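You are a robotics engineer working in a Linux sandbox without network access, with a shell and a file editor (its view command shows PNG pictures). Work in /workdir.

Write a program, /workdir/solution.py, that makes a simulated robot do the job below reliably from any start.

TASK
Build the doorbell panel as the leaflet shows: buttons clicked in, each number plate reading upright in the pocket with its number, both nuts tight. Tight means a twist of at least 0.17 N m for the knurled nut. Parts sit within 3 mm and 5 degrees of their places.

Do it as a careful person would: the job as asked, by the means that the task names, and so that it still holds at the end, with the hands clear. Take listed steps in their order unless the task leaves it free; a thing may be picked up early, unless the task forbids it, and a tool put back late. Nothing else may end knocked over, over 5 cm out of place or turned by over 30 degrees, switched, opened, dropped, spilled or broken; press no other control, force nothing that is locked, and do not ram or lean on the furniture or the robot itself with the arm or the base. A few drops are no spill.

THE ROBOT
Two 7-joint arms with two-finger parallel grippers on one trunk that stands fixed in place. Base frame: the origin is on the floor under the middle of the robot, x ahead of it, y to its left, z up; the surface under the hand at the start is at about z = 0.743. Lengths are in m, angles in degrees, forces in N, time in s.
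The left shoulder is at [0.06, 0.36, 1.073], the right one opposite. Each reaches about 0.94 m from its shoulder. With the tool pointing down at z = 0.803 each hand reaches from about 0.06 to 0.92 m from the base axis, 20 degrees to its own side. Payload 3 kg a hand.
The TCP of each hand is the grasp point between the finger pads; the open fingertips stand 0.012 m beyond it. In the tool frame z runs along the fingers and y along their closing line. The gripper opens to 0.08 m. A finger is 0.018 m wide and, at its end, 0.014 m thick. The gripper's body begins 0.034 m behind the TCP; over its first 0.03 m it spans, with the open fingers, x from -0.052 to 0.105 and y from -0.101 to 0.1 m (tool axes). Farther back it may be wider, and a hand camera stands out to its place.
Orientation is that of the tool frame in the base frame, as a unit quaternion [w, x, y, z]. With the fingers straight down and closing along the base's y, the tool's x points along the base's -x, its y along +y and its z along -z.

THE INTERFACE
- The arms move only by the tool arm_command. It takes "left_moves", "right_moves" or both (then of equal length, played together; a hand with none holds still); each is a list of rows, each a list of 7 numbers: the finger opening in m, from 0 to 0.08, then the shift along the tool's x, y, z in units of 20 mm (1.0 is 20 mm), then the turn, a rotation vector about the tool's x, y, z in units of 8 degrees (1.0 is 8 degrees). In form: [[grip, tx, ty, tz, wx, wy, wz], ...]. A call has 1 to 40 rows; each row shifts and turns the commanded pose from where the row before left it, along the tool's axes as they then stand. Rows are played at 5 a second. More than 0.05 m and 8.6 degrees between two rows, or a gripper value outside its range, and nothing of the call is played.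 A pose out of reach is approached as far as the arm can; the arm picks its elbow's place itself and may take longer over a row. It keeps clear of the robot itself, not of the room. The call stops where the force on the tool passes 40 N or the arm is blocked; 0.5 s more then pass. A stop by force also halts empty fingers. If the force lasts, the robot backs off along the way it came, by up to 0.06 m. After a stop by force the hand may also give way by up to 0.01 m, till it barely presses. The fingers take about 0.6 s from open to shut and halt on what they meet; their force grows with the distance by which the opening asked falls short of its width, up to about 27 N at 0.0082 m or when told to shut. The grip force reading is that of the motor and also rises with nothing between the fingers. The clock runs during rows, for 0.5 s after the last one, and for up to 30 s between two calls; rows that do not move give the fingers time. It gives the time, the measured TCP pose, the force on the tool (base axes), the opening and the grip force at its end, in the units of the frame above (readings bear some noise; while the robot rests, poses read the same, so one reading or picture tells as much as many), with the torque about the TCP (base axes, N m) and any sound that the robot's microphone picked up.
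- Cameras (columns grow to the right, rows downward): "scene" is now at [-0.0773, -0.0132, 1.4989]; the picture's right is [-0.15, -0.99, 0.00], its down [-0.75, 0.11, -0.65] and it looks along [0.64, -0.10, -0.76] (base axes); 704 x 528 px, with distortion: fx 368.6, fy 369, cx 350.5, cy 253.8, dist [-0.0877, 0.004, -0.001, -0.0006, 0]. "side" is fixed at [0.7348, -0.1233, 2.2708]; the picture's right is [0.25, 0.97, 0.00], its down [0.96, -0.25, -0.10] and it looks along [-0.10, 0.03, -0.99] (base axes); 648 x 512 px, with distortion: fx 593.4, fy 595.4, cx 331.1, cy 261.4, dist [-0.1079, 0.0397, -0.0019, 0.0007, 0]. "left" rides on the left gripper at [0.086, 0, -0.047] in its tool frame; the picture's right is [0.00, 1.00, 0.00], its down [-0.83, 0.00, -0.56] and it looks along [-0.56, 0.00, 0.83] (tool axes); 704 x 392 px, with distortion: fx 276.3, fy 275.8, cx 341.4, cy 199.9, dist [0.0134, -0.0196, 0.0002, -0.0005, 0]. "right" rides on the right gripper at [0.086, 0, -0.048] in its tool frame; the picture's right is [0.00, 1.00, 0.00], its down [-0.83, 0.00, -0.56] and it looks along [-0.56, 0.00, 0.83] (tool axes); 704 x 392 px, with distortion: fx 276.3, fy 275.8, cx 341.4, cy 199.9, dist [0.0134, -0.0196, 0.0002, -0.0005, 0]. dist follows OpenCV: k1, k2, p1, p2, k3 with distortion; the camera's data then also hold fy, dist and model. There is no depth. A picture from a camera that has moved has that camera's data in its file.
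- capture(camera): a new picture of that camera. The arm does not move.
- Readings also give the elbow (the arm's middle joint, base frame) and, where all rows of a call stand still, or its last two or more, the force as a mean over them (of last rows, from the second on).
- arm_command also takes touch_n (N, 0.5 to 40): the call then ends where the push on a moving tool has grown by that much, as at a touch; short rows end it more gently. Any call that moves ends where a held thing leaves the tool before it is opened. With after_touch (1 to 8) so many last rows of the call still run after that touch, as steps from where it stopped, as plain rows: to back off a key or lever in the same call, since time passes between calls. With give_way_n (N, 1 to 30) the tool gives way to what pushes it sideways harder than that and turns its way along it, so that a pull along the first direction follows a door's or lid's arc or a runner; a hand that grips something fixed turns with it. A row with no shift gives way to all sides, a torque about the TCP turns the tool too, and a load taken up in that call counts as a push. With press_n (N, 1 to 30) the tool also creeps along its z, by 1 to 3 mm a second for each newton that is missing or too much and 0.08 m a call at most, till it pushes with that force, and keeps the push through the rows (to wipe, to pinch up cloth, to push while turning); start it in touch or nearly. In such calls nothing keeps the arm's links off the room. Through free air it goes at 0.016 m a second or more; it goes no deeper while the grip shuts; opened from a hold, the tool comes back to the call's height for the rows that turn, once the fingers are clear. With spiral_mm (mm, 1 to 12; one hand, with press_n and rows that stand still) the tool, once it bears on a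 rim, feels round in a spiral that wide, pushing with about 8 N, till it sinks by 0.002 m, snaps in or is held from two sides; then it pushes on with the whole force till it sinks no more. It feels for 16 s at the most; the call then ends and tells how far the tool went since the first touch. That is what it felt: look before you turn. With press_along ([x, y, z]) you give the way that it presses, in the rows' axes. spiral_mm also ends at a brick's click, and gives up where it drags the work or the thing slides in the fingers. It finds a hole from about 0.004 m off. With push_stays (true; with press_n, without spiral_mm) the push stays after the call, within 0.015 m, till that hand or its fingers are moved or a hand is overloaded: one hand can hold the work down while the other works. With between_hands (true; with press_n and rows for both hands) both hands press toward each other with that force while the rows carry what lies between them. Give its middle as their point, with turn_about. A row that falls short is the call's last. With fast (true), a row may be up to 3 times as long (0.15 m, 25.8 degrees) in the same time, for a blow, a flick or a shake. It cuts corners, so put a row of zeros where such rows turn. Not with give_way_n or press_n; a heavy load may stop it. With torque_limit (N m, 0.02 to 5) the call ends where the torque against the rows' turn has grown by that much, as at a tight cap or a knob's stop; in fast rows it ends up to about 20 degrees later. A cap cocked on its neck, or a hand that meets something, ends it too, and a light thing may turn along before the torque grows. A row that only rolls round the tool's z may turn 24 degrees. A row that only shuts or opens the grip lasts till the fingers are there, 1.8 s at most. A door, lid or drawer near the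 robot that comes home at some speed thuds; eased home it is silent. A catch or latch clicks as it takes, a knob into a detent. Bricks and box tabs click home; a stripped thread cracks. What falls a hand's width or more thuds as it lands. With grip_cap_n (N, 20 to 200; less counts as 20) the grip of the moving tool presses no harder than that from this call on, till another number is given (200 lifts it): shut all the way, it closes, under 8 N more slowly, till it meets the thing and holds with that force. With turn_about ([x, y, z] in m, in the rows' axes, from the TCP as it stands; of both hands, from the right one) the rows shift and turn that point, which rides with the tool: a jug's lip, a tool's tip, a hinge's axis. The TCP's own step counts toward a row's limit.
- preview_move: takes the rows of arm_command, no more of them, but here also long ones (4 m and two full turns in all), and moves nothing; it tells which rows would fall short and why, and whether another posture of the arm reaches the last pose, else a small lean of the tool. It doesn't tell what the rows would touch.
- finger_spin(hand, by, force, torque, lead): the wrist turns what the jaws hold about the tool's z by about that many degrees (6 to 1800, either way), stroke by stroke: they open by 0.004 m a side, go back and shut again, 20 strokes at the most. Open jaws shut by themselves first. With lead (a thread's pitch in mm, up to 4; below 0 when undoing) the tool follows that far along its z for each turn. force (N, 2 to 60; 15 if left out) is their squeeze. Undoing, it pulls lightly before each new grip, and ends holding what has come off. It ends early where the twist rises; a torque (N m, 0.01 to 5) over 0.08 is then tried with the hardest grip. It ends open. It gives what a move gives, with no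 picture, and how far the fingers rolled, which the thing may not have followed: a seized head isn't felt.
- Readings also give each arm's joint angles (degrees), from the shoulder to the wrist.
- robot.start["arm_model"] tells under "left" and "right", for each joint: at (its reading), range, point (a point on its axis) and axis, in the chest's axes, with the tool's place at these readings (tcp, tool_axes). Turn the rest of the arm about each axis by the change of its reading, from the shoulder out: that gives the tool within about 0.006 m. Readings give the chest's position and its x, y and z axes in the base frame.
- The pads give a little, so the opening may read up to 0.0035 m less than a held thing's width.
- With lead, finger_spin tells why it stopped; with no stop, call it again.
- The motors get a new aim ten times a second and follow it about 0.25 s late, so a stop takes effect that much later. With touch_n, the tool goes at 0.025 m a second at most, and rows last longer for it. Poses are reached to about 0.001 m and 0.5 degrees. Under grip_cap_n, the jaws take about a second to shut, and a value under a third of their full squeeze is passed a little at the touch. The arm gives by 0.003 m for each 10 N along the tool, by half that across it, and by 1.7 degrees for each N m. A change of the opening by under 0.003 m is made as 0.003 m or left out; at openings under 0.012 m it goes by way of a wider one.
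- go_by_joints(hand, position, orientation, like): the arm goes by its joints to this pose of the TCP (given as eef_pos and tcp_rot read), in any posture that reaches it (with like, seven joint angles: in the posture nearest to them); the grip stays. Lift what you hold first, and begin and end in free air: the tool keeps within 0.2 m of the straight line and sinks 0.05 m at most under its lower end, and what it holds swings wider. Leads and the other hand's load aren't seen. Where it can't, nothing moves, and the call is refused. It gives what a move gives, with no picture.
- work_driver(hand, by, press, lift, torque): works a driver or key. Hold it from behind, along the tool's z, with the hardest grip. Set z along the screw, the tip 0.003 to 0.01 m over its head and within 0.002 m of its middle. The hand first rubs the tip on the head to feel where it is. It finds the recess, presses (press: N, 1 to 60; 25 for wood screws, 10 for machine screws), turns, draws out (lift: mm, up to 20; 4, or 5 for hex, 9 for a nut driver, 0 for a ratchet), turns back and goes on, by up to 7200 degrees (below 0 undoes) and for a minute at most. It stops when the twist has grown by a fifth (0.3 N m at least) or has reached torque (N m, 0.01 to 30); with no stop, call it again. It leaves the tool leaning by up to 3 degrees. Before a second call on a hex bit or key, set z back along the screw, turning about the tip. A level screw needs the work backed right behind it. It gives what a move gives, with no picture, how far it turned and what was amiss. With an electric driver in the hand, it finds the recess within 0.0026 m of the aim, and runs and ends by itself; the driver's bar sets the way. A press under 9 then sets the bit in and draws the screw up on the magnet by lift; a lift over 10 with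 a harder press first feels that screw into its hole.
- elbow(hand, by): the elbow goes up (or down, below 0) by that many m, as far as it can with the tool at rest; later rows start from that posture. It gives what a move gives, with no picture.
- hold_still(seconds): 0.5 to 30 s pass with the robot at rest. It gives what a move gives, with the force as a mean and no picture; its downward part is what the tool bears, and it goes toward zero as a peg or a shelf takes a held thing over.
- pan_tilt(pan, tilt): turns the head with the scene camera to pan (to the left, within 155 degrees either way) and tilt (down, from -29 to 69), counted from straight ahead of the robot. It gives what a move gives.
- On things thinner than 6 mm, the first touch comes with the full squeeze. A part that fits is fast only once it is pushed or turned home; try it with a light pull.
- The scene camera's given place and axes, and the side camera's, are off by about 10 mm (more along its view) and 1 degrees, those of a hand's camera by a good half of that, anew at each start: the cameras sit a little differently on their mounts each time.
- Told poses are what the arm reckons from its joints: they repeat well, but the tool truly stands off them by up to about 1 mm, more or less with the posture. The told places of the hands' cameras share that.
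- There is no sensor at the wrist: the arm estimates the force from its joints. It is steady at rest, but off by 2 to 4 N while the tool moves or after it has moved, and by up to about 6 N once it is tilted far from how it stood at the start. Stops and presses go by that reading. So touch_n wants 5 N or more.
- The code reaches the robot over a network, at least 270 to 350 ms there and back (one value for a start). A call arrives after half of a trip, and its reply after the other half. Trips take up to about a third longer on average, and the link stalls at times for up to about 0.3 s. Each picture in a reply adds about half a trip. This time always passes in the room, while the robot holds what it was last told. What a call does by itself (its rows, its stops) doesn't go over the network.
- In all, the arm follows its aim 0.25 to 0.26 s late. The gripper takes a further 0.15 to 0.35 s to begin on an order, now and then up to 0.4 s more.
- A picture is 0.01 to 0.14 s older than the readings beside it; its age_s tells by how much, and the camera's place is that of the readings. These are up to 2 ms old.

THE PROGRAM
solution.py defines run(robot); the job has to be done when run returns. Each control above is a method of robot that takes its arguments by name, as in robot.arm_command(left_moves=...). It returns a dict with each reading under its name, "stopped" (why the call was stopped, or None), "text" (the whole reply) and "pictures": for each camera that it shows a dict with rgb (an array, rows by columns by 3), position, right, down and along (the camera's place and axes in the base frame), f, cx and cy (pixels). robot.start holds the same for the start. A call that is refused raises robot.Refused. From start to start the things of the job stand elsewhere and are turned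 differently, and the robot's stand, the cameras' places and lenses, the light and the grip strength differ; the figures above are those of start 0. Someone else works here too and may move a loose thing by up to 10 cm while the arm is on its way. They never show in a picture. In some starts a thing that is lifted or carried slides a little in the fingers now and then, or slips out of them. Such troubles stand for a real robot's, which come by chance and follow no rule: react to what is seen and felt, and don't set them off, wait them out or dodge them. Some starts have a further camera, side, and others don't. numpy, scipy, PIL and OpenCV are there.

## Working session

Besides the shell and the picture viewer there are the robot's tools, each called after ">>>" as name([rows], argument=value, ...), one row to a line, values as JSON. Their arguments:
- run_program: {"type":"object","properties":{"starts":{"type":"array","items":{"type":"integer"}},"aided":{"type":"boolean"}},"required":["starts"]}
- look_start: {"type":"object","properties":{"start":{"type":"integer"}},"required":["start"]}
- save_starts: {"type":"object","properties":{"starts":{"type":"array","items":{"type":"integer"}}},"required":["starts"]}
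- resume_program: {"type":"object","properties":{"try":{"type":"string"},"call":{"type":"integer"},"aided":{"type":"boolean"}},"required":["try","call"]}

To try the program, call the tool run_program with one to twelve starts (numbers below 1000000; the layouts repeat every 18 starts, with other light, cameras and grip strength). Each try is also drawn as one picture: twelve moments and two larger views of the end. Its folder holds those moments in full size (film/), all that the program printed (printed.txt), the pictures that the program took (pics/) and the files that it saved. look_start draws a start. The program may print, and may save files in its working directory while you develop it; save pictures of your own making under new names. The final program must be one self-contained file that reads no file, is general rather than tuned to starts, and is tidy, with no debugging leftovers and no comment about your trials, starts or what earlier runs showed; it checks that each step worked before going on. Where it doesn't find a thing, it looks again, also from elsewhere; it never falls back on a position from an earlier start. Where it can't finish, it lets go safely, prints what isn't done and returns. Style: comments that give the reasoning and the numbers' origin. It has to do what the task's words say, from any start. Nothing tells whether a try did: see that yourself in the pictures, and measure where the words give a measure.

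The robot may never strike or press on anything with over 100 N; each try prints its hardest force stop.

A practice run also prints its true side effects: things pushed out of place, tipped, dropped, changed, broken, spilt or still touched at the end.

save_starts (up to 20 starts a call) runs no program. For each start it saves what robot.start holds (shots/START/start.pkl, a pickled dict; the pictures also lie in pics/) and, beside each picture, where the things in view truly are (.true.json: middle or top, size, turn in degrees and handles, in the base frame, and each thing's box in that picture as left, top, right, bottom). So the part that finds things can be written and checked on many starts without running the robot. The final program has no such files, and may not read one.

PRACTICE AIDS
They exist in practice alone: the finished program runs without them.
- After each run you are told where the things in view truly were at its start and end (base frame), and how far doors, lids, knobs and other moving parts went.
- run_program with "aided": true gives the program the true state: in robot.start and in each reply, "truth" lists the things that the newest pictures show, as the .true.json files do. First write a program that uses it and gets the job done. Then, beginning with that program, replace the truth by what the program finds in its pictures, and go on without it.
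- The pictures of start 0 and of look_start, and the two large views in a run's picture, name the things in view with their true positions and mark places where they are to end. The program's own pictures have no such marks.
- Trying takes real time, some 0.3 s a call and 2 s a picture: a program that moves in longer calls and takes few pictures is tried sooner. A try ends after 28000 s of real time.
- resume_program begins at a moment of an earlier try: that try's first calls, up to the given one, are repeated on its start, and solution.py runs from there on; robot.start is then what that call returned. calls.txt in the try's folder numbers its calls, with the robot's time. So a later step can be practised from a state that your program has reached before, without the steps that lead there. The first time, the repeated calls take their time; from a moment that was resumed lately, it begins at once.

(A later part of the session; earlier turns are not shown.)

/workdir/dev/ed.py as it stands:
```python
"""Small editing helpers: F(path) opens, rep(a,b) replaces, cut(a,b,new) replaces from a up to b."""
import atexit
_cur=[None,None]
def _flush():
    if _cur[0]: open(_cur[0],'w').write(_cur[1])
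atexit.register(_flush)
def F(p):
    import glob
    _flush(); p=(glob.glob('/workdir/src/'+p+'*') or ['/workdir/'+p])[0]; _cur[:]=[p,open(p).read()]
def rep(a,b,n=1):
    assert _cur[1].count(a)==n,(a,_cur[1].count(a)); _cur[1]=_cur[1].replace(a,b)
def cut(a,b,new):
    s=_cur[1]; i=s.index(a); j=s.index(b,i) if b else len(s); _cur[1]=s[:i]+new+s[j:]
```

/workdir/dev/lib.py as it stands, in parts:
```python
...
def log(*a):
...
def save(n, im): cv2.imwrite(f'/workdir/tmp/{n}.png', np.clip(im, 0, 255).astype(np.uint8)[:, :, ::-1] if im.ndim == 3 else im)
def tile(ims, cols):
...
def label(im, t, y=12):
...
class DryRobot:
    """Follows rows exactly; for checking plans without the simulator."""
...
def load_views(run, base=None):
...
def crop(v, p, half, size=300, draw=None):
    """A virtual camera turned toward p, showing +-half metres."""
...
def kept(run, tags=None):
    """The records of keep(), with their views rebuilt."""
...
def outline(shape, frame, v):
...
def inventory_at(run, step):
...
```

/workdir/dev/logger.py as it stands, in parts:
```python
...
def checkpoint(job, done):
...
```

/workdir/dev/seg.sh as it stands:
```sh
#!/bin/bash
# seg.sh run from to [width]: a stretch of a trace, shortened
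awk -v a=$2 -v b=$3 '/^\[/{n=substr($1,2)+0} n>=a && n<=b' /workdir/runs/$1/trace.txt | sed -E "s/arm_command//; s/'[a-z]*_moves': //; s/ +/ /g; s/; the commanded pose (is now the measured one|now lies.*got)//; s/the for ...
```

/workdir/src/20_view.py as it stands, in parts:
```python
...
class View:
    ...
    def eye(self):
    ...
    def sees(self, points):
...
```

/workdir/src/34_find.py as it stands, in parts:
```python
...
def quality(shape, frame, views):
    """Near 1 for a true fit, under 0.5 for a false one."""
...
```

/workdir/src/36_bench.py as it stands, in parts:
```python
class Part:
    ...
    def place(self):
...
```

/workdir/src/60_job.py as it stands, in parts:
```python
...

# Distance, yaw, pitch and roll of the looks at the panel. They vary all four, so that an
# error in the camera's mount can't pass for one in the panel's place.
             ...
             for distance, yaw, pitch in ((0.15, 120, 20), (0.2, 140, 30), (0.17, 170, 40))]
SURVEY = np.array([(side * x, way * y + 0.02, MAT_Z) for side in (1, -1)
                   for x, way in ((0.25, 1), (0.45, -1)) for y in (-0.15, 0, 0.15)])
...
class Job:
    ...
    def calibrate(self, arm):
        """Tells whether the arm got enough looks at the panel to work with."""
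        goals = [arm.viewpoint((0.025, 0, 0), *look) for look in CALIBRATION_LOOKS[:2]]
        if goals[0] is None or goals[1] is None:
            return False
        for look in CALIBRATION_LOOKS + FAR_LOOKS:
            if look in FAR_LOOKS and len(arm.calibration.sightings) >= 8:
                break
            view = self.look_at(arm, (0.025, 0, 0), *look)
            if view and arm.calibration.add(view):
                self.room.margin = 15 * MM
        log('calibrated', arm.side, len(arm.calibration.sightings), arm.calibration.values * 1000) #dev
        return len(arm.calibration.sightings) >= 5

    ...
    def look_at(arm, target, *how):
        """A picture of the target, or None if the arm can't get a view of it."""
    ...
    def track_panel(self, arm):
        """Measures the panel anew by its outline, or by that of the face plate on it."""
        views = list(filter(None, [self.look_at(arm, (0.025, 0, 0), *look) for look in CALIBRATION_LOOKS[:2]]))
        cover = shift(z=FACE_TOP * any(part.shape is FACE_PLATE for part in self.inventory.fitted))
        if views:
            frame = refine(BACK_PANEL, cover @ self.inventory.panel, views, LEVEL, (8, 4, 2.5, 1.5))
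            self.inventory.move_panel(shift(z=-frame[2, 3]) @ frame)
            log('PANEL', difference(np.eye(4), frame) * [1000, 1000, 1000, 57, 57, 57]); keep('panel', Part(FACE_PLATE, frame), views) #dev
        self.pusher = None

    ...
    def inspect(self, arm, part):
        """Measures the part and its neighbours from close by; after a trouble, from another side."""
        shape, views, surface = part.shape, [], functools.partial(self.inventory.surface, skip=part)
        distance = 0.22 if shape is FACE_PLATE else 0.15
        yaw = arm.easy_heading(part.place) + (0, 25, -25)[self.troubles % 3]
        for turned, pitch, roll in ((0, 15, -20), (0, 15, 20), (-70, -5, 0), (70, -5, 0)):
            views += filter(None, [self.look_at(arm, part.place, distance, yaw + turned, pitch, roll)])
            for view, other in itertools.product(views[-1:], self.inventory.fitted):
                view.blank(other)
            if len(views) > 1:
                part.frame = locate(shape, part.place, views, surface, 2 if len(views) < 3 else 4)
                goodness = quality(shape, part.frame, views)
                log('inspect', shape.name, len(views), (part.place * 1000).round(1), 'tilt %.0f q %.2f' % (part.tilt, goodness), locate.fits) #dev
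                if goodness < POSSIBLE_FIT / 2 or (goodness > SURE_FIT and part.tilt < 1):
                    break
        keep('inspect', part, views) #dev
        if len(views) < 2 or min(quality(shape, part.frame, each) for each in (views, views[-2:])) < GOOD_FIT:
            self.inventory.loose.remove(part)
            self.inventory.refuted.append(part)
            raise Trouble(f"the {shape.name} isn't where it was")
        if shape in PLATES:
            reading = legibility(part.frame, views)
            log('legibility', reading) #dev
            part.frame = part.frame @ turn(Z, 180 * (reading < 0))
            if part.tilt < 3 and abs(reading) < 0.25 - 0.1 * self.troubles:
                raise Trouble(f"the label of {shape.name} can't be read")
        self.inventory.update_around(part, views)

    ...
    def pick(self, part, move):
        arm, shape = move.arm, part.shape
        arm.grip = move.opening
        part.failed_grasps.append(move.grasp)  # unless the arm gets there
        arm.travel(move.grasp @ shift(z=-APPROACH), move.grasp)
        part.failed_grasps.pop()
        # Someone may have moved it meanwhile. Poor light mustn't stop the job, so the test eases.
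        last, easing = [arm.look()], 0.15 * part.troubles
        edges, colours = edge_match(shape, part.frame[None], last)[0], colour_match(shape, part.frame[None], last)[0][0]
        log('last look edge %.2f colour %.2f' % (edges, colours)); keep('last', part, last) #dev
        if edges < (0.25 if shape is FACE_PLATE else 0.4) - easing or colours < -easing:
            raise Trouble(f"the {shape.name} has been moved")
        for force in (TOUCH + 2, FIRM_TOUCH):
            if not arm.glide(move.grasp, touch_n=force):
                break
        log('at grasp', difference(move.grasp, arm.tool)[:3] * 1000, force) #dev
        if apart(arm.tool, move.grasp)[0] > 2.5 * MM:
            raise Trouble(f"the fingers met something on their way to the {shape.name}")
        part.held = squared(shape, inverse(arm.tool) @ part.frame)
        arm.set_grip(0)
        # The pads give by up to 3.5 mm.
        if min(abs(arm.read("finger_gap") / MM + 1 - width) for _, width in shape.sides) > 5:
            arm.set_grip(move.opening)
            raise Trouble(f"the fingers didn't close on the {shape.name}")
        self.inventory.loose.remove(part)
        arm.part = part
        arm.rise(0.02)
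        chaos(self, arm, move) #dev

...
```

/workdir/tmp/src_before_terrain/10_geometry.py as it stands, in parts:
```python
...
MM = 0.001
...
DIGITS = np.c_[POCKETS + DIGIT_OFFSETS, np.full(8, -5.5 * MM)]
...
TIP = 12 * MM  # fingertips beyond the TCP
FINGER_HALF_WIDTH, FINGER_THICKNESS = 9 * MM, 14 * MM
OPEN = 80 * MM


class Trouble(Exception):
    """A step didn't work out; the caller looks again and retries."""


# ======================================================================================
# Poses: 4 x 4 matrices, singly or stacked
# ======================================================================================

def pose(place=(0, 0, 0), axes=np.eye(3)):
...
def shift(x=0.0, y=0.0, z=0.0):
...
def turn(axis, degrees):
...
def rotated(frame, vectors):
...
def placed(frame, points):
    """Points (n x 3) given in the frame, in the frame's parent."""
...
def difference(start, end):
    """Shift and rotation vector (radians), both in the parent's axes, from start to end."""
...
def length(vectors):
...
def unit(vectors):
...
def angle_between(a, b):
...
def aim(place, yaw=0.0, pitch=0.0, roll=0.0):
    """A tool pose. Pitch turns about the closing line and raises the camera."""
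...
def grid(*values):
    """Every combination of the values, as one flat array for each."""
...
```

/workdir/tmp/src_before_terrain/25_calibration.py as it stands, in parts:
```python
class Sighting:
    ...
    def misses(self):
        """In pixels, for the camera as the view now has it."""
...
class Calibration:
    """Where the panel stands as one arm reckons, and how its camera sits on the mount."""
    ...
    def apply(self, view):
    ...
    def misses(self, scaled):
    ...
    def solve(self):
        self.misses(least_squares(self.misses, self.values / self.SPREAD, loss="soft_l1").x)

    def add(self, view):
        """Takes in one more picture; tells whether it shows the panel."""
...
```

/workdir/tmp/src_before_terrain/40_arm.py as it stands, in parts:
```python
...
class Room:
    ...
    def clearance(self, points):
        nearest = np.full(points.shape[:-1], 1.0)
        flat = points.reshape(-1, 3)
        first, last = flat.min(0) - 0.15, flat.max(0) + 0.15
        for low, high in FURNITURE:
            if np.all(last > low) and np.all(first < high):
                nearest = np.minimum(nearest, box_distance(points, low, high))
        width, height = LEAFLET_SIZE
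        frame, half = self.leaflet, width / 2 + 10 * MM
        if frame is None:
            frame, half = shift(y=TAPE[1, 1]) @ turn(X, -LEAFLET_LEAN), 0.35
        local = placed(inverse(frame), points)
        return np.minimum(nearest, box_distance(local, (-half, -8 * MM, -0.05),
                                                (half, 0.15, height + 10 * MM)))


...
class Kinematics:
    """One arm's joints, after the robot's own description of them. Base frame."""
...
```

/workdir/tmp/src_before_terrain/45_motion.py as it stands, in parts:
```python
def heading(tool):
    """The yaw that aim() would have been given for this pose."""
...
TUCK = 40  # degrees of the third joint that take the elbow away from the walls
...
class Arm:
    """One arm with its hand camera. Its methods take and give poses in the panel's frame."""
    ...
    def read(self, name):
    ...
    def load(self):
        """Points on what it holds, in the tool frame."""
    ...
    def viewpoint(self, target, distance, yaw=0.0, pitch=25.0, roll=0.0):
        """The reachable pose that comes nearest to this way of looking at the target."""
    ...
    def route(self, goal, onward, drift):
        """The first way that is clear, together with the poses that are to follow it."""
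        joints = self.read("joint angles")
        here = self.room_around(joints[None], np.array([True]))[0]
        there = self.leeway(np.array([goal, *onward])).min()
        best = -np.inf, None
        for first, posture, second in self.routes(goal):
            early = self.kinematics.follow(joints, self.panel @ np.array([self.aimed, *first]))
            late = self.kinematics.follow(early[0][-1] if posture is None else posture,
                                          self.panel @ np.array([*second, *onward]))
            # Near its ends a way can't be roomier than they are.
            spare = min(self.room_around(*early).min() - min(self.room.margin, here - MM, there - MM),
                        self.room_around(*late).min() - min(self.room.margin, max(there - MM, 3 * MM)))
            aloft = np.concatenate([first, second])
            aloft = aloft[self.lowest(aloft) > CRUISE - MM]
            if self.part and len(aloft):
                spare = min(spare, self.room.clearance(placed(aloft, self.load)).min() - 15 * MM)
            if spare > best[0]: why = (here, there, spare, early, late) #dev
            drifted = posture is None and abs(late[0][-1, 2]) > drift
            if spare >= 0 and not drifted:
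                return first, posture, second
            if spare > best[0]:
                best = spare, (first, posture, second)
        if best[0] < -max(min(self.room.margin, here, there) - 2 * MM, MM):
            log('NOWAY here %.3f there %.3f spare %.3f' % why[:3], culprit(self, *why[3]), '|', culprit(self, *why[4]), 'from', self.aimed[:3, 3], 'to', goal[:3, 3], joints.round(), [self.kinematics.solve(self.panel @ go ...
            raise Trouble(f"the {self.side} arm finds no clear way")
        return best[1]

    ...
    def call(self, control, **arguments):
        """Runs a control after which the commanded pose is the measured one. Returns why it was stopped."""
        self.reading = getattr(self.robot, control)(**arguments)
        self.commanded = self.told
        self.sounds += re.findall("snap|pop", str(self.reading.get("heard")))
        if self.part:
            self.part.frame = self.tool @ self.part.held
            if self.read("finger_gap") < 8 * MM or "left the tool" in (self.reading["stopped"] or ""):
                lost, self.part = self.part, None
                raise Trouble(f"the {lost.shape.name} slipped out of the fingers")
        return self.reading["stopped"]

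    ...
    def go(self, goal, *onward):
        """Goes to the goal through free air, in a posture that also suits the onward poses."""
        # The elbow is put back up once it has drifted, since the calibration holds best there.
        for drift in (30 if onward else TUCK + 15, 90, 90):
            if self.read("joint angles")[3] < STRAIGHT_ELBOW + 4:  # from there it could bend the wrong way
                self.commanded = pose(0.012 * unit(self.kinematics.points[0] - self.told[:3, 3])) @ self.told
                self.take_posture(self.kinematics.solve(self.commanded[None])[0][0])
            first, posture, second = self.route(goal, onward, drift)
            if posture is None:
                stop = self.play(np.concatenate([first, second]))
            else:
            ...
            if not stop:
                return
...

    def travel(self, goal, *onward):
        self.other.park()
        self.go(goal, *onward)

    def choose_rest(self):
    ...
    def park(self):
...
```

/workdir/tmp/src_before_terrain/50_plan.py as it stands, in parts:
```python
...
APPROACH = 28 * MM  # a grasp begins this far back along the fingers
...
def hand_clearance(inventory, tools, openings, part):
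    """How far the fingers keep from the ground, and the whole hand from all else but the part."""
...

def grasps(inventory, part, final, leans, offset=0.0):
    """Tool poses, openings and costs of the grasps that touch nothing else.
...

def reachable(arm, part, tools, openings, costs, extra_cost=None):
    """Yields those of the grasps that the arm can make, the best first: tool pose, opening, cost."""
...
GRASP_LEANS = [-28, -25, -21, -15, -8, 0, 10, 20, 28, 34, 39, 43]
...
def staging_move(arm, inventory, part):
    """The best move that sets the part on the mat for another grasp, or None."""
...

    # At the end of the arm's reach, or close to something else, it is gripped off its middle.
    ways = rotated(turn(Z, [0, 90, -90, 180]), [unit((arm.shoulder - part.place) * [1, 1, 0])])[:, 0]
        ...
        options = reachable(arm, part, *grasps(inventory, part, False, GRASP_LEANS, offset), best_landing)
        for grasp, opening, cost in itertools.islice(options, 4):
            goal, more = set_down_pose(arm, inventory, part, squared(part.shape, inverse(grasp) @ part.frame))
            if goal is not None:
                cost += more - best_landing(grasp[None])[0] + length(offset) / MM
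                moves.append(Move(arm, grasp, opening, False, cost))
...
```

```bash
cd /workdir && cat > tmp/e.py <<'EOF'
exec(open('/workdir/dev/ed.py').read())
F('25')
rep('''        self.misses(least_squares(self.misses, self.values / self.SPREAD, loss="soft_l1").x)
''','''        start = self.values / self.SPREAD
        self.misses(start + least_squares(lambda step: self.misses(start + step), 0 * start, loss="soft_l1").x)
''')
EOF
python3 tmp/e.py; cat > tmp/a.py <<'EOF'
exec(open('/workdir/dev/lib.py').read())
for run in ('026_start34','023_start16'):
  st,views=load_views(run); vs=[v for v in views if v.side=='right'][:10]
  S=pickle.load(open(f'/workdir/runs/{run}/state_0.pkl','rb')); P=S['arms'][0]['panel']
  c=Calibration(P)
  for v in vs:
    c.apply(v); ok=c.add(v); print(v.index,ok,v.eye.round(2),v.joints.round(),(c.values*1000).round(1)[[0,1,2,5]],(difference(v.read_tool,v.told_tool)*1000).round(1))
  print([np.abs(s.misses()).mean().round(2).item() for s in c.sightings])
EOF
python3 tmp/a.py | cut -c1-260
```

```text
28 True [ 0.01 -0.05  0.23] [28. 56. 10. 50. -1. 81. 49.] [ -4.    2.9   4.6 -10.3] [ 0.2  0.3  0.7  1.9 -0.6  1.8]
30 True [ 0.02 -0.06  0.16] [29. 59. 11. 53. -7. 73. 32.] [  0.6   0.8  -0.2 -10.3] [ 0.4  0.1  0.8  1.5  0.4 -1. ]
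32 True [-0.02 -0.03  0.16] [31. 60.  4. 51. -0. 75. 74.] [  0.4   0.2   2.6 -14.5] [ 0.2 -0.1  0.6  1.  -2.4  0.1]
34 True [-0.01 -0.    0.13] [ 31.  45.  -0.  85.  13.  46. 108.] [  0.2  -0.2   1.  -18.6] [ 0.1 -0.   0.4  0.7 -0.7  1. ]
36 True [ 0.06 -0.    0.19] [11. 39. 17. 96. 37. 40. 81.] [  0.1  -0.1   0.6 -16.4] [ 0.   0.2  0.5 -0.6  0.1 -0.7]
38 True [ 0.08 -0.01  0.16] [12. 68. 21. 47. 15. 77. 39.] [  0.   -0.1   0.7 -13.8] [ 0.3 -0.5  0.6  0.3  1.2  0.4]
40 True [ 0.12 -0.02  0.14] [ 12.  59.  27.  62.  -3.  66. -21.] [  0.1   0.    0.7 -14.3] [ 0.2 -0.3  0.4  1.7 -0.3 -1.6]
42 True [0.06 0.   0.13] [ 29.  66.  22.  48. -29.  76. -45.] [  0.2   0.1   0.7 -14.4] [ 0.3 -0.2  0.8  0.9 -1.  -0.4]
44 True [0.02 0.   0.2 ] [ 37.  63.  20.  46. -41.  85. -59.] [  0.1   0.3   0.4 -12.6] [ 1.1  0.6  1.9  3.6 -0.8 -1.1]
46 True [ 0.03 -0.05  0.12] [ 28.  60.  12.  58. -11.  62.  34.] [  0.2   0.2   0.4 -15.5] [-0.2 -0.3  0.3  0.7 -1.3  1.3]
[0.18, 0.16, 0.16, 0.32, 0.2, 0.22, 0.14, 0.17, 0.38, 0.24]
28 True [ 0.02 -0.06  0.23] [30. 61.  8. 40. -3. 88. 30.] [ 2.  -5.4  2.1 -1.3] [-0.1 -0.3  0.5 -0.3 -0.8  1.8]
30 True [ 0.02 -0.06  0.16] [30. 60.  7. 53. -4. 72. 30.] [ 3.  -5.3  0.4 -2.5] [ 0.2 -0.2 -0.1 -0.5 -0.3  1.9]
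32 True [-0.02 -0.03  0.16] [32. 60.  1. 52.  2. 74. 72.] [ 0.4 -0.   1.  -2.9] [-0.  -0.1  0.3  0.3 -1.   2. ]
34 True [-0.01  0.01  0.13] [ 34.  46.  -3.  84.  16.  46. 106.] [ 0.2  0.  -0.4 -0.8] [-0.1 -0.1 -0.1 -3.1 -0.5  2.7]
36 True [0.06 0.01 0.2 ] [14. 40. 13. 95. 39. 41. 79.] [0.  0.  0.4 2. ] [-0.3  0.2  0.2 -2.6  0.8  0.9]
38 True [ 0.07 -0.01  0.16] [14. 70. 18. 43. 17. 80. 38.] [-0.1 -0.1  0.8  5.7] [-0.6 -0.3 -0.2 -2.1  0.6  1.6]
40 True [ 0.12 -0.03  0.14] [ 16.  59.  22.  60.   1.  66. -24.] [-0.2 -0.2  0.7  6. ] [-0.1  0.2 -0.5 -1.8  0.9 -0.2]
42 True [ 0.06 -0.01  0.13] [ 33.  66.  14.  48. -22.  74. -48.] [-0.2 -0.1  0.6  5.7] [ 0.3 -0.2  0.1 -0.4  0.3 -0.3]
44 True [-0.   -0.05  0.19] [ 50.  69.   2.  40. -37.  87. -42.] [-0.2 -0.1  0.6  4.3] [ 0.5 -0.4  0.1 -1.9  1.  -0. ]
46 True [ 0.02 -0.06  0.12] [34. 60.  1. 58. -1. 62. 29.] [-0.2 -0.1  0.6  4.9] [ 0.  -0.3  0.2 -0.8 -2.8  3.2]
[0.13, 0.15, 0.15, 0.14, 0.13, 0.15, 0.15, 0.12, 0.15, 0.17]
```

```bash
cd /workdir && cat > tmp/a.py <<'EOF'
exec(open('/workdir/dev/lib.py').read())
def first_views(run,upto):
    f=open(f'/workdir/runs/{run}/log.pkl','rb'); L=[pickle.load(f) for _ in range(upto)]
    global read_log; old=read_log; read_log=lambda r:L
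    try: return load_views(run)
    finally: read_log=old
D=[]
for f in sorted(glob.glob('/workdir/runs/02[356]*/state_0.pkl')):
    run=f.split('/')[-2]; S=pickle.load(open(f,'rb'))
    if not all(a['ready'] for a in S['arms']): continue
    st,views=first_views(run,S['n']); P=S['arms'][0]['panel']; out=[]; note=''
    for side in ('left','right'):
        vs=[v for v in views if v.side==side]; c=Calibration(P)
        for v in vs[:10]: c.apply(v); c.add(v)
        a=c.values[5]*1000; n=0
        for v in vs[10:]:
            c.apply(v)
            if v.sees(DIGITS).sum()>=4 and abs(v.eye[0])>.1 and abs(v.eye[1])<.12: ok=c.add(v); n+=ok
        out+=[a,c.values[5]*1000]; note+=' %d'%n
    D.append(out); print(run,np.round(out,1),note,flush=True)
D=np.array(D); print(np.sqrt(np.mean((D[:,0]-D[:,2])**2)),np.sqrt(np.mean((D[:,1]-D[:,3])**2)))
EOF
OMP_NUM_THREADS=1 python3 tmp/a.py | cut -c1-260
```

```text
023_start0 [ 4.9  0.9 -0.  -0.3]  1 1
023_start10 [0.6 4.6 2.8 4.7]  1 1
023_start14 [1.1 7.7 7.5 7.8]  1 1
023_start15 [-0.2 -0.2 -1.3 -2.3]  0 1
023_start16 [ 0.3 -3.5  4.9 -2.9]  1 1
023_start17 [-5.8  0.9 -0.1 -0.3]  1 1
023_start2 [-0.1 -1.3  1.3 -1.3]  1 1
023_start3 [-6.9 -6.9 -0.2 -1. ]  0 1
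023_start5 [ 0.2 -0.7 -2.2 -1.6]  1 1
023_start6 [-0.2 -0.6 -4.1 -1. ]  1 1
023_start8 [0.8 5.3 3.8 5. ]  1 1
025_start1 [0.1 2.  1.4 2.5]  1 1
025_start11 [-2.7 -7.4  0.1 -7.7]  1 1
025_start15 [-0.3 -0.3 -5.1 -0.3]  0 1
025_start22 [ 0.1 -6.5 -1.  -4.2]  1 1
025_start24 [ 0.1 -3.   4.8 -3.1]  1 1
025_start25 [-2.3 -4.4 -0.1 -4. ]  1 1
025_start30 [ 0.3 -4.7 -1.7 -5.4]  1 1
025_start32 [ 0.1  0.1 -2.6  0.6]  0 1
025_start40 [ 0.  -0.4 -2.6 -0.4]  1 1
025_start9 [-0.3 -3.4 -2.7 -4.7]  1 1
026_start11 [ 1.2 -1.7  0.1 -3.2]  1 1
026_start3 [-4.1 -4.1 -0.   3.2]  0 1
026_start34 [ -0.4  -4.7 -15.5  -5.5]  1 1
4.719942152122444 2.122664552906636
```

```bash
cd /workdir && cat > tmp/e.py <<'EOF'
exec(open('/workdir/dev/ed.py').read())
F('60')
cut('# Distance, yaw, pitch and roll of the looks','SURVEY = ','''# The looks at the panel: target, distance, yaw, pitch, roll. All five vary, so that an error
# in the camera's mount can't pass for one in the panel's place.
AMID_DIGITS = 25 * MM * X
PANEL_LOOKS = [(AMID_DIGITS, 0.24, 0, 20, 0), (AMID_DIGITS, 0.17, 0, 15, 0)]
CALIBRATION_LOOKS = PANEL_LOOKS + [
    (AMID_DIGITS, 0.17, -45, 5, 20), (AMID_DIGITS, 0.14, -90, 10, 0), (AMID_DIGITS, 0.20, -90, 35, 0),
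    (AMID_DIGITS, 0.17, 0, 40, -20), (AMID_DIGITS, 0.17, 45, 5, -20), (AMID_DIGITS, 0.14, 90, 10, 0),
    (AMID_DIGITS, 0.20, 90, 35, 0), (-0.16 * X, 0.20, 0, 15, 0), (AMID_DIGITS, 0.13, 0, 10, 0),
    (0.20 * X, 0.20, 0, 15, 0)]
# For an arm that stands far off: with the camera on the hand's far side, it still looks down.
FAR_LOOKS = [(AMID_DIGITS, distance, side * yaw, pitch, 0) for side in (1, -1)
             for distance, yaw, pitch in ((0.15, 120, 20), (0.2, 140, 30), (0.17, 170, 40))]
''')
rep('''        goals = [arm.viewpoint((0.025, 0, 0), *look) for look in CALIBRATION_LOOKS[:2]]
        if goals[0] is None or goals[1] is None:
''','''        if any(arm.viewpoint(*look) is None for look in PANEL_LOOKS):
''')
rep('self.look_at(arm, (0.025, 0, 0), *look)\n','self.look_at(arm, *look)\n')
rep('[self.look_at(arm, (0.025, 0, 0), *look) for look in CALIBRATION_LOOKS[:2]]','[self.look_at(arm, *look) for look in PANEL_LOOKS]')
rep('''        if len(views) < 2 or min(quality''','''        if len(views) < 2:
            raise Trouble(f"the {arm.side} arm gets no look at the {shape.name}")
        if min(quality''')
F('45')
rep('''            drifted = posture is None and abs(late[0][-1, 2]) > drift
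            if spare >= 0 and not drifted:
                return first, posture, second
''','''            if spare >= 0 and abs(late[0][-1, 2]) < drift + (0 if posture is None else TUCK):
                return first, posture, second
''')
rep('''        for drift in (30 if onward else TUCK + 15, 90, 90):''','''        for drift in (30 if onward else TUCK + 10, 90, np.inf):''')
rep('''        self.other.park()
        self.go(goal, *onward)
''','''        """Like go(), but the other arm makes room, and an empty hand may go by way of its rest."""
        self.other.park()
        empty = self.part is None
        try:
            self.go(goal, *onward)
        except Trouble:
            if not empty:
                raise
            self.park()
            self.go(goal, *onward)
''')
EOF
python3 tmp/e.py; grep -n "NOWAY" runs/026_start{3,34,11}/trace.txt | cut -c1-330; dev/seg.sh 026_start34 536 546 200
```

```text
runs/026_start3/trace.txt:691:[614 1384s] NOWAY here 0.042 there -1.000 spare -1.003 unreached at 8/11 [ 40.  79.   9.  23. -10.  78.  -3.] | unreached at 0/1 [40. 79.  5. 23. -5. 78. -4.] from [ 0.022  -0.1438  0.0103] to [0.1053 0.0239 0.0654] [ 34.  46.  11.  95. -12.  41.   5.] [array([42., 82.,  0., 17., -0., 81., -5.]), ar
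runs/026_start34/trace.txt:624:[542 1209s] NOWAY here 0.053 there -1.000 spare -1.003 unreached at 19/23 [  35.   76.    6.   29.   -6.   75. -165.] | unreached at 0/1 [  40.   76.    1.   29.   -1.   75. -162.] from [ 0.3919 -0.102   0.0097] to [-0.1025  0.0596  0.0656] [   4.   28.    2.  128.   -2.   24. -195.] [array([  41.,
runs/026_start34/trace.txt:822:[711 1632s] NOWAY here 0.070 there -1.000 spare -1.003 unreached at 16/21 [ 52.  64. -28.  57.  28.  65. 117.] | unreached at 0/1 [ 48.  67. -10.  47.  10.  67. 130.] from [0.3482 0.0328 0.0096] to [-0.1078  0.0122  0.0642] [ 36.  51. -30.  93.  33.  45.  82.] [array([ 43.,  82.,   0.,  18.,   0., 
runs/026_start11/trace.txt:823:[717 1565s] NOWAY here 0.022 there 0.004 spare -0.008 box5 -0.005 row 12/17 sphere 81 at [ 0.53 -0.12  0.19] | box5 -0.003 row 0/4 sphere 33 at [ 0.55 -0.07  0.13] from [ 0.4417 -0.092   0.0838] to [ 0.4759 -0.1225  0.0085] [-13.   5.  -2. 148. -30.  40.  35.] [array([-25.,  15.,   0., 156.,  -0., 
[536 1194s] {6} [0.6401, -0.2851, 0.8354] F [0.5, 0.4, -1.9] gap 0.0799 0.0  | 
[537 1194s] inspect plate 3 2 [ 391.9 -102. -21.8] tilt 0 q 0.91 [(1.37, 0), (1.38, 0), (1.21, 180), (1.33, 0)]
[537 1194s] legibility 0.6369062656844218
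[537 1194s] PLAN plate 3 right ('direct', -161, 0, np.float64(0.0325))
[538 1204s] {31} [0.5995, -0.2974, 0.7951] F [0.3, 0.6, -0.6] gap 0.0323 0.0  | 
[539 1204s] last look edge 0.78 colour 0.64
[540 1206s] {5, 'touch_n': 8} [0.5999, -0.2975, 0.7684] F [-1.8, 0.2, -0.9] gap 0.0323 0.2  | 
[540 1206s] at grasp [0.2769 0.7076 1.0568] 8
[541 1208s] {1} [0.5998, -0.2974, 0.7683] F [-1.6, 0.2, -1.0] gap 0.0172 27.6  | 
[542 1209s] {4} [0.5986, -0.2973, 0.7873] F [-1.6, 0.5, -2.0] gap 0.0172 27.9  | 
[542 1209s] NOWAY here 0.053 there -1.000 spare -1.003 unreached at 19/23 [ 35. 76. 6. 29. -6. 75. -165.] | unreached at 0/1 [ 40. 76. 1. 29. -1. 75. -162.] from [ 0.3919 -0.102 0.0097] to [-0.1025 0.
[543 1216s] {21} [0.6534, 0.1078, 0.8237] F [0.3, 2.0, 0.0] gap 0.0172 28.0  | 
[544 1218s] {4} [0.6533, 0.1066, 0.8091] F [1.1, 2.5, 0.8] gap 0.0172 27.8  | 
[545 1220s] {10, 'touch_n': 6} [0.6536, 0.1088, 0.7988] F [1.0, 1.4, 1.7] gap 0.0172 28.1  | {'stopped in row 8': "touch"}
[545 1220s] inserted plate 3 short 6.0 [-1.3657 0.5512]
[546 1222s] {4} [0.6521, 0.1063, 0.8106] F [1.1, 1.6, -0.8] gap 0.0172 28.0  | 
```

```bash
cd /workdir && cat > tmp/e.py <<'EOF'
exec(open('/workdir/dev/ed.py').read())
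F('45')
rep('''        empty = self.part is None
        try:
            self.go(goal, *onward)
        except Trouble:
            if not empty:
''','''        try:
            self.go(goal, *onward)
        except NoWay:
            if self.part:
''')
rep('''raise Trouble(f"the {self.side} arm finds no clear way")''','''raise NoWay(f"the {self.side} arm finds no clear way")''')
F('10')
rep('''looks again and retries."""
''','''looks again and retries."""


class NoWay(Trouble):
    """No clear way to a pose was found; nothing has moved."""
''')
EOF
python3 tmp/e.py; cat > tmp/a.py <<'EOF'
exec(open('/workdir/dev/lib.py').read())
ims=[]
for run in ('026_start67','026_start34','026_start11','026_start3'):
    import re
    ns=[int(l[1:].split()[0]) for l in open(f'/workdir/runs/{run}/trace.txt') if 'was let go' in l]
    K=kept(run,['inspect'])
    for n in ns:
        k=[k for k in K if k['n']>n][0]
        if not k['views']: continue
        q=quality(k['shape'],k['frame'],k['views']); v=k['views'][0]; p=k['frame'][:3,3]
        ims.append(label(label(crop(v,p,.05,200,[(outline(k['shape'],k['frame'],v),(0,255,255))]),'%s@%d q%.2f t%.0f'%(run[9:],k['n'],q,angle_between(k['frame'][:3,2],Z))),str((p*1000).round()),195))
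save('a',tile(ims,7))
EOF
python3 tmp/a.py
```

```text
(no output)
```

View /workdir/tmp/a.png

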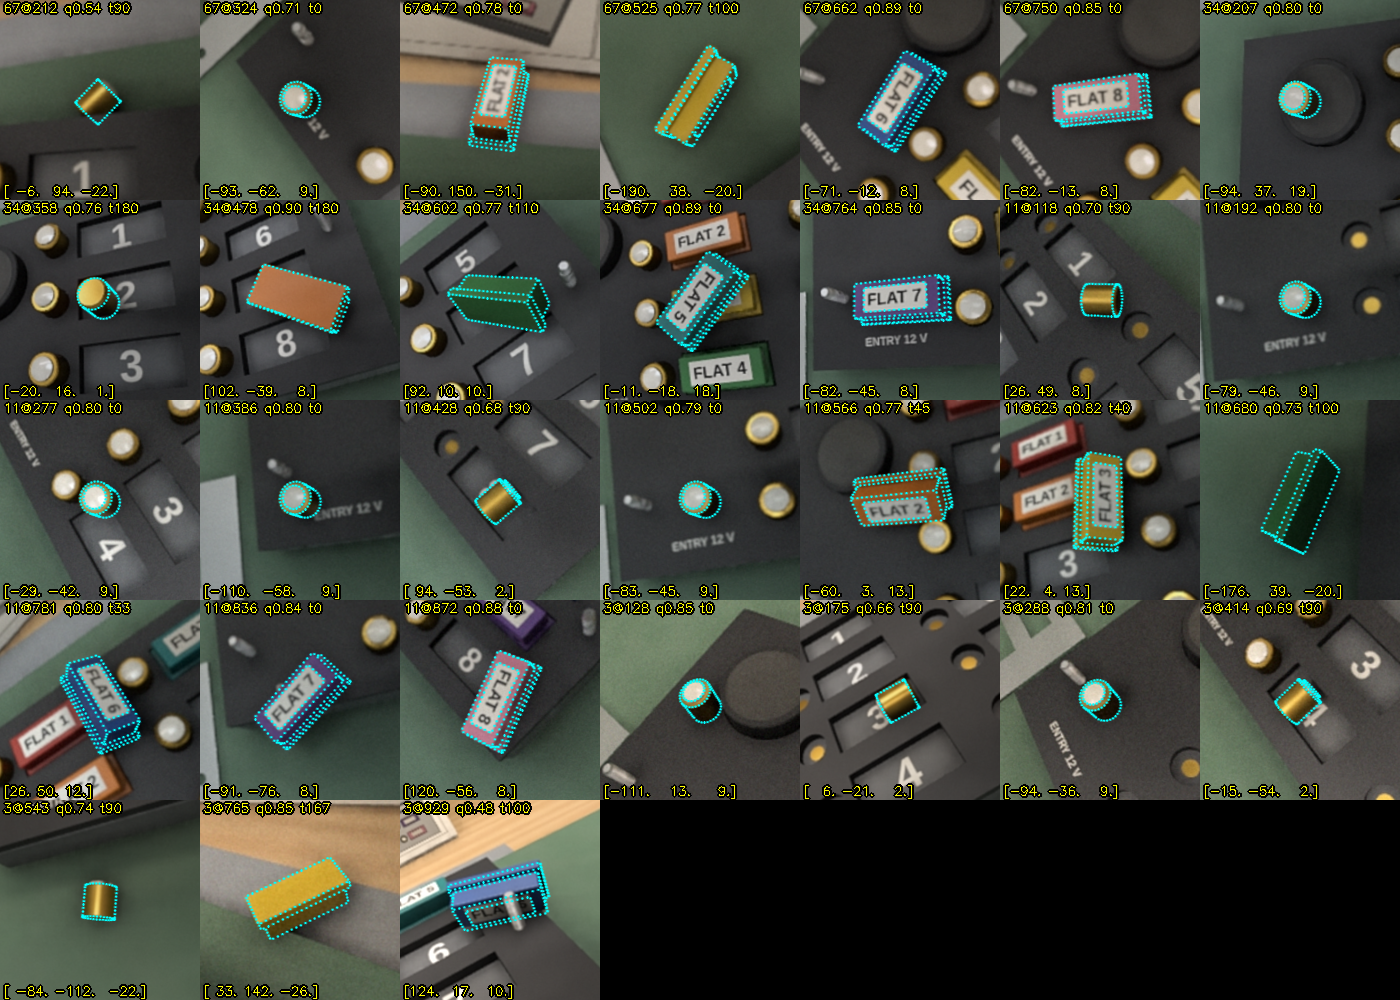

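```bash
cd /workdir && cat > tmp/e.py <<'EOF'
exec(open('/workdir/dev/ed.py').read())
F('50')
cut('def grasps(','def reachable(','''def grasps(inventory, part, final, leans, slide=0.0, skews=(0,)):
    """Tool poses, openings and costs of the grasps that touch nothing else.

    A final grasp is one with which the part goes into its place; the others may reach deeper.
    A lean about the closing line serves for righting a part, and lengthens the arm's reach.
    A slide takes the fingers off the part's middle, and a skew turns them away from its sides.
    """
    shape, frame = part.shape, part.frame
    if shape.round and part.tilt > 1:  # so that its level diameter is among the choices
        level = unit(np.cross(Z, frame[:3, 2]) + 1e-9 * frame[:3, 0])
        frame = pose(part.place, np.c_[level, np.cross(frame[:3, 2], level), frame[:3, 2]])
    sides = np.array(shape.sides[:1] if final else shape.sides, float)
    # Where a side slopes, the hand follows it wholly, by half or not at all.
    side, around, lean, aside, skew, levelled, depth, spare = grid(
        np.arange(len(sides)), np.arange(0, 360, 15 if shape.round else 180),
        leans, np.unique([-slide, slide]), skews, [0] if part.level else [0, 0.5, 1],
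        shape.depth + np.array([0, -3] if final else [3, 0, -3]) * MM, np.array([14, 7]) * MM)
    closing = rotated(frame, turn(Z, sides[side, 0] + around)[:, :3, 0])
    slope = np.degrees(np.arcsin(np.clip(closing[:, 2], -1, 1)))
    tools = (aim(placed(frame, [shape.handle])[0], np.degrees(np.arctan2(closing[:, 1], closing[:, 0])) + skew)
             @ shift(aside) @ turn(X, slope * (1 - levelled)) @ turn(Y, lean)
             @ shift(np.clip(lean / 7, -4, 4) * MM, 0, depth - TIP))  # the pads' lowest corner goes under the middle
    extents = 2 * np.abs(rotated(frame, shape.hull) @ tools[:, :3, 1].T).max(0)
    widths = np.where(skew == 0, sides[side, 1] * MM, extents)
    costs = (np.abs(slope * levelled) / 8 + np.abs(slope) / 30 + (depth.max() - depth) / (2.5 * MM)
             + (spare < spare.max()) * 0.6 + np.abs(lean) / 100 + 3 * np.abs(np.sin(np.radians(2 * skew))))

    keep = ((np.abs(slope) < 35) & (np.abs(slope * levelled) < 20) & ((levelled == 0) | (np.abs(slope) > 8))
            & (widths + spare < OPEN))
    tools, widths, openings, costs = tools[keep], widths[keep], (widths + spare)[keep], costs[keep]
    ground, others = np.min([hand_clearance(inventory, tools @ shift(z=-back), gaps, part) for back, gaps in
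                             ((0, widths), (0, openings), (APPROACH / 2, openings))], 0)
    clear = (ground > 0.8 * MM) & (others > 1.5 * MM)
    return tools[clear], openings[clear], (costs + np.maximum(6 * MM - others, 0) / (3 * MM))[clear]


''')
cut("    # At the end of the arm's reach, or close",'        for grasp, opening, cost in itertools.islice(options, 4)','''    # At the end of the arm's reach, or close to something else, an ever poorer grasp has to do.
    slides = [slide for slide in np.array([0, 3.5, 7.5, 14]) * MM if slide < 0.55 * part.shape.radius]
    squarely, anyhow = (GRASP_LEANS, [0]), ([-15, 0, 20], [-40, -20, 20, 40, 90])
    moves = []
    for (leans, skews), slide in itertools.product((squarely, anyhow), slides):
        options = reachable(arm, part, *grasps(inventory, part, False, leans, slide, skews), best_landing)
''')
rep('length(offset) / MM','slide / MM')
F('40')
rep('first, last = flat.min(0) - 0.15, flat.max(0) + 0.15','first, last = flat.min(0, initial=9) - 0.15, flat.max(0, initial=-9) + 0.15')
F('60')
rep('''        # The pads give by up to 3.5 mm.
        if min(abs(arm.read("finger_gap") / MM + 1 - width) for _, width in shape.sides) > 5:
''','''        # The pads give by up to 3.5 mm. For setting the part down again, any hold on it will do.
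        gap, width = arm.read("finger_gap"), shape.sides[0][1] * MM
        if gap < EMPTY_GAP or (move.direct and not -6 * MM < gap - width < 4 * MM):
''')
F('45')
rep('self.read("finger_gap") < 8 * MM','self.read("finger_gap") < EMPTY_GAP')
F('10')
rep('OPEN = 80 * MM\n','OPEN = 80 * MM\nEMPTY_GAP = 8 * MM  # well under the thinnest handle, the face plate\'s bar\n')
EOF
python3 tmp/e.py; cat >> dev/lib.py <<'EOF'
def job_at(run, step):
    """A dry job in the state of a checkpoint."""
    S = pickle.load(open(f'/workdir/runs/{run}/state_{step}.pkl', 'rb')); r = DryRobot(0); r.start = S['start'] or pickle.load(open(f'/workdir/runs/{run}/log.pkl', 'rb'))[2]
    r.kin = {n: Kinematics(r.start, n) for n in ('left', 'right')}; job = Job(r); job.inventory = inventory_at(run, step); job.room = job.inventory.room; job.room.margin = .015
    arms = [Arm(r, a['side'], job.room, a['panel']) for a in S['arms']]; arms[0].other, arms[1].other = arms[1], arms[0]
    for arm, a in zip(arms, S['arms']): arm.rest, arm.ready, arm.reading, arm.commanded = a['rest'], a['ready'], a['reading'], a['commanded']
    job.arms = [a for a in arms if a.ready]; return job
EOF
cat > tmp/a.py <<'EOF'
exec(open('/workdir/dev/lib.py').read())
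for run,step,n in (('026_start67',5,212),('026_start67',10,472),('026_start3',6,414)):
    job=job_at(run,step); k=[k for k in kept(run,['inspect']) if k['n']==n][0]; part=Part(k['shape'],k['frame']); job.inventory.loose.append(part)
    for arm in job.arms:
        t=time.time(); m=staging_move(arm,job.inventory,part)
        print(run,n,arm.side,'%.1fs'%(time.time()-t),m and ((m.grasp[:3,3]-part.place)*1000,heading(m.grasp),angle_between(m.grasp[:3,2],-Z),m.opening,m.cost))
EOF
python3 tmp/a.py; OMP_NUM_THREADS=1 python3 dev/t_plan.py 9 15 13 3 | cut -c1-600
```

```text
026_start67 212 right 1.3s (array([-0.,  0., 11.]), np.float64(-8.123603444650392), np.float64(0.00011459665254114654), np.float64(0.031084003108101547), np.float64(13.812516671289476))
026_start67 472 right 1.1s None
026_start3 414 right 1.7s (array([ 0.,  0., 14.]), np.float64(91.37718099632839), np.float64(0.00011459665254114654), np.float64(0.032400032415607086), np.float64(17.844076682363365))
026_start3 414 left 1.7s (array([ 0.,  0., 14.]), np.float64(-88.62281900367162), np.float64(0.00011459665254114654), np.float64(0.032400032415607086), np.float64(17.895014907705004))Traceback (most recent call last):
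  File "/workdir/dev/t_plan.py", line 29, in <module>
    job.arms=[a for a in arms if all(a.viewpoint((0.025,0,0),*l) is not None for l in CALIBRATION_LOOKS[:2])]
                                 ~~~^^^^^^^^^^^^^^^^^^^^^^^^^^^^^^^^^^^^^^^^^^^^^^^^^^^^^^^^^^^^^^^^^^^^^^^^
  File "/workdir/dev/t_plan.py", line 29, in <genexpr>
    job.arms=[a for a in arms if all(a.viewpoint((0.025,0,0),*l) is not None for l in CALIBRATION_LOOKS[:2])]
                                     ~~~~~~~~~~~^^^^^^^^^^^^^^^^
TypeError: Arm.viewpoint() takes from 3 to 6 positional arguments but 7 were given
```

```bash
cd /workdir && sed -i 's/a.viewpoint((0.025,0,0),\*l) is not None for l in CALIBRATION_LOOKS\[:2\]/a.viewpoint(*l) is not None for l in PANEL_LOOKS/' dev/t_plan.py && export OMP_NUM_THREADS=1 && (python3 dev/t_plan.py 0 1 2 3 4 5 6 7 8 40 > tmp/p1.txt & python3 dev/t_plan.py 9 10 11 12 13 14 15 16 17 > tmp/p2.txt; wait); cat tmp/p1.txt tmp/p2.txt | sed -E 's/<[0-9.]*>//g; s/\[\[.*\]\] //' | cut -c1-260
```

```text
0 2 rlll[button 90/8>92]l[button 90/39>24]rlllll[button 0/8>2]rrrrr[plate 4 180/34>119]l[plate 4 100/28>33]rrrrr[plate 8 28/10>6]rlrr cpu 33 sim 745 postures 23
1 2 rllllllll[button 90/25>31]rrrrrrrrrlrr cpu 11 sim 584 postures 6
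2 2 rllllllllrr[plate 2 20/13>3]lrrr[plate 5 11/9>1]lrrr[plate 8 0/0>0]llrr cpu 21 sim 630 postures 5
3 2 rl[button 0/8>4]rllll[button 0/0>6]rl[button 0/34>5]rl[button 90/0>90]l[button 90/39>24]rl[button 0/15>3]rr[plate 1 100/8>102]r[plate 1 100/43>33]rrrrrr[plate 6 19/12>2]rrr[plate 8 0/0>0]rrrr[nut 47/10>13]r cpu 70 sim 865 postures 14
4 2 rllllllll[button 0/8>2]lrrrrrrrrlrr cpu 15 sim 577 postures 5
5 2 rllllllllrrrrrrrr[plate 8 0/0>0]llrr cpu 9 sim 565 postures 4
6 2 r[speaker 0/0>0]llll[button 90/15>87]l[button 90/39>24]rlllll[button 90/0>90]l[button 90/39>24]rrrrrr[plate 5 0/0>0]rrrrlrr[nut 43/13>6]r cpu 36 sim 708 postures 6
7 2 rllllllllrrrrrrrr[plate 8 13/9>3]rlrr cpu 11 sim 559 postures 3
8 2 lllll[button 90/0>90]r[button 90/39>24]lll[button 90/0>90]r[button 90/39>24]lllrrrr[plate 4 15/12>4]lrrrrllr cpu 29 sim 674 postures 9
40 2 rllllllll[button 0/8>2]lrrrr[plate 4 0/10>0]lr[plate 5 0/10>0]lrr[plate 7 0/20>0]lrl[face plate 0/28>6]lrr cpu 22 sim 671 postures 6
9 2 r[speaker 0/0>6]lllllllllr[plate 1 0/8>4]lr[plate 2 0/15>3]lllr[plate 5 0/0>6]lr[plate 6 0/25>2]lrr[plate 8 0/28>1]lllr[nut 20/22>4]l cpu 60 sim 723 postures 2
10 2 rl[button 90/8>92]l[button 90/39>24]rlll[button 180/15>177]l[button 180/43>110]l[button 90/34>29]rllllrrrrrrrrlrr cpu 26 sim 684 postures 10
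11 2 rlllll[button 90/21>30]rlllrrrrrrrr[plate 8 0/0>0]rlrl[nut 0/21>0]r cpu 20 sim 649 postures 5
12 2 rllllllllrrrrrr[plate 6 0/0>0]lr[plate 7 0/0>0]lrlr[nut 0/10>0]lr cpu 20 sim 623 postures 3
13 2 r[speaker 0/20>0]rrrrrrrrr[button 90/0>90]r[button 90/39>27]rr[plate 1 39/10>11]rrrr[plate 4 0/10>0]rrr[plate 6 17/13>6]rrr[plate 8 18/9>4]rrrr cpu 39 sim 670 postures 3
14 2 llllllll[button 90/0>90]r[button 90/39>24]ll[button 0/15>3]lrrrrrrrrlr[nut 0/0>0]lr[nut 90/8>48]r[nut 43/28>3]l cpu 30 sim 699 postures 7
15 2 r[speaker 0/0>6]llllllll[button 0/8>2]llr[plate 1 0/0>6]llrrr[plate 5 0/10>0]lr[plate 6 0/8>4]lrr[plate 8 0/0>0]llr[nut 0/0>0]lr cpu 51 sim 736 postures 8
16 2 lll[button 90/0>90]r[button 90/39>24]lll[button 6/4>4]llll[button 90/0>90]r[button 90/39>24]llr[plate 1 20/5>1]lrrrrrr[plate 7 21/14>4]lrlr[nut 0/0>6]lr[nut 90/39>24]l cpu 45 sim 790 postures 6
17 2 rllllllllrr[plate 2 22/7>2]rrrrr[plate 6 0/0>0]rrr[plate 8 0/0>0]rlrr cpu 20 sim 610 postures 5
```

```bash
cd /workdir && echo '{"face":1.0,"nut":0.7}' > tmp/chaos.json && python3 dev/build.py
```

```text
2293 lines
```

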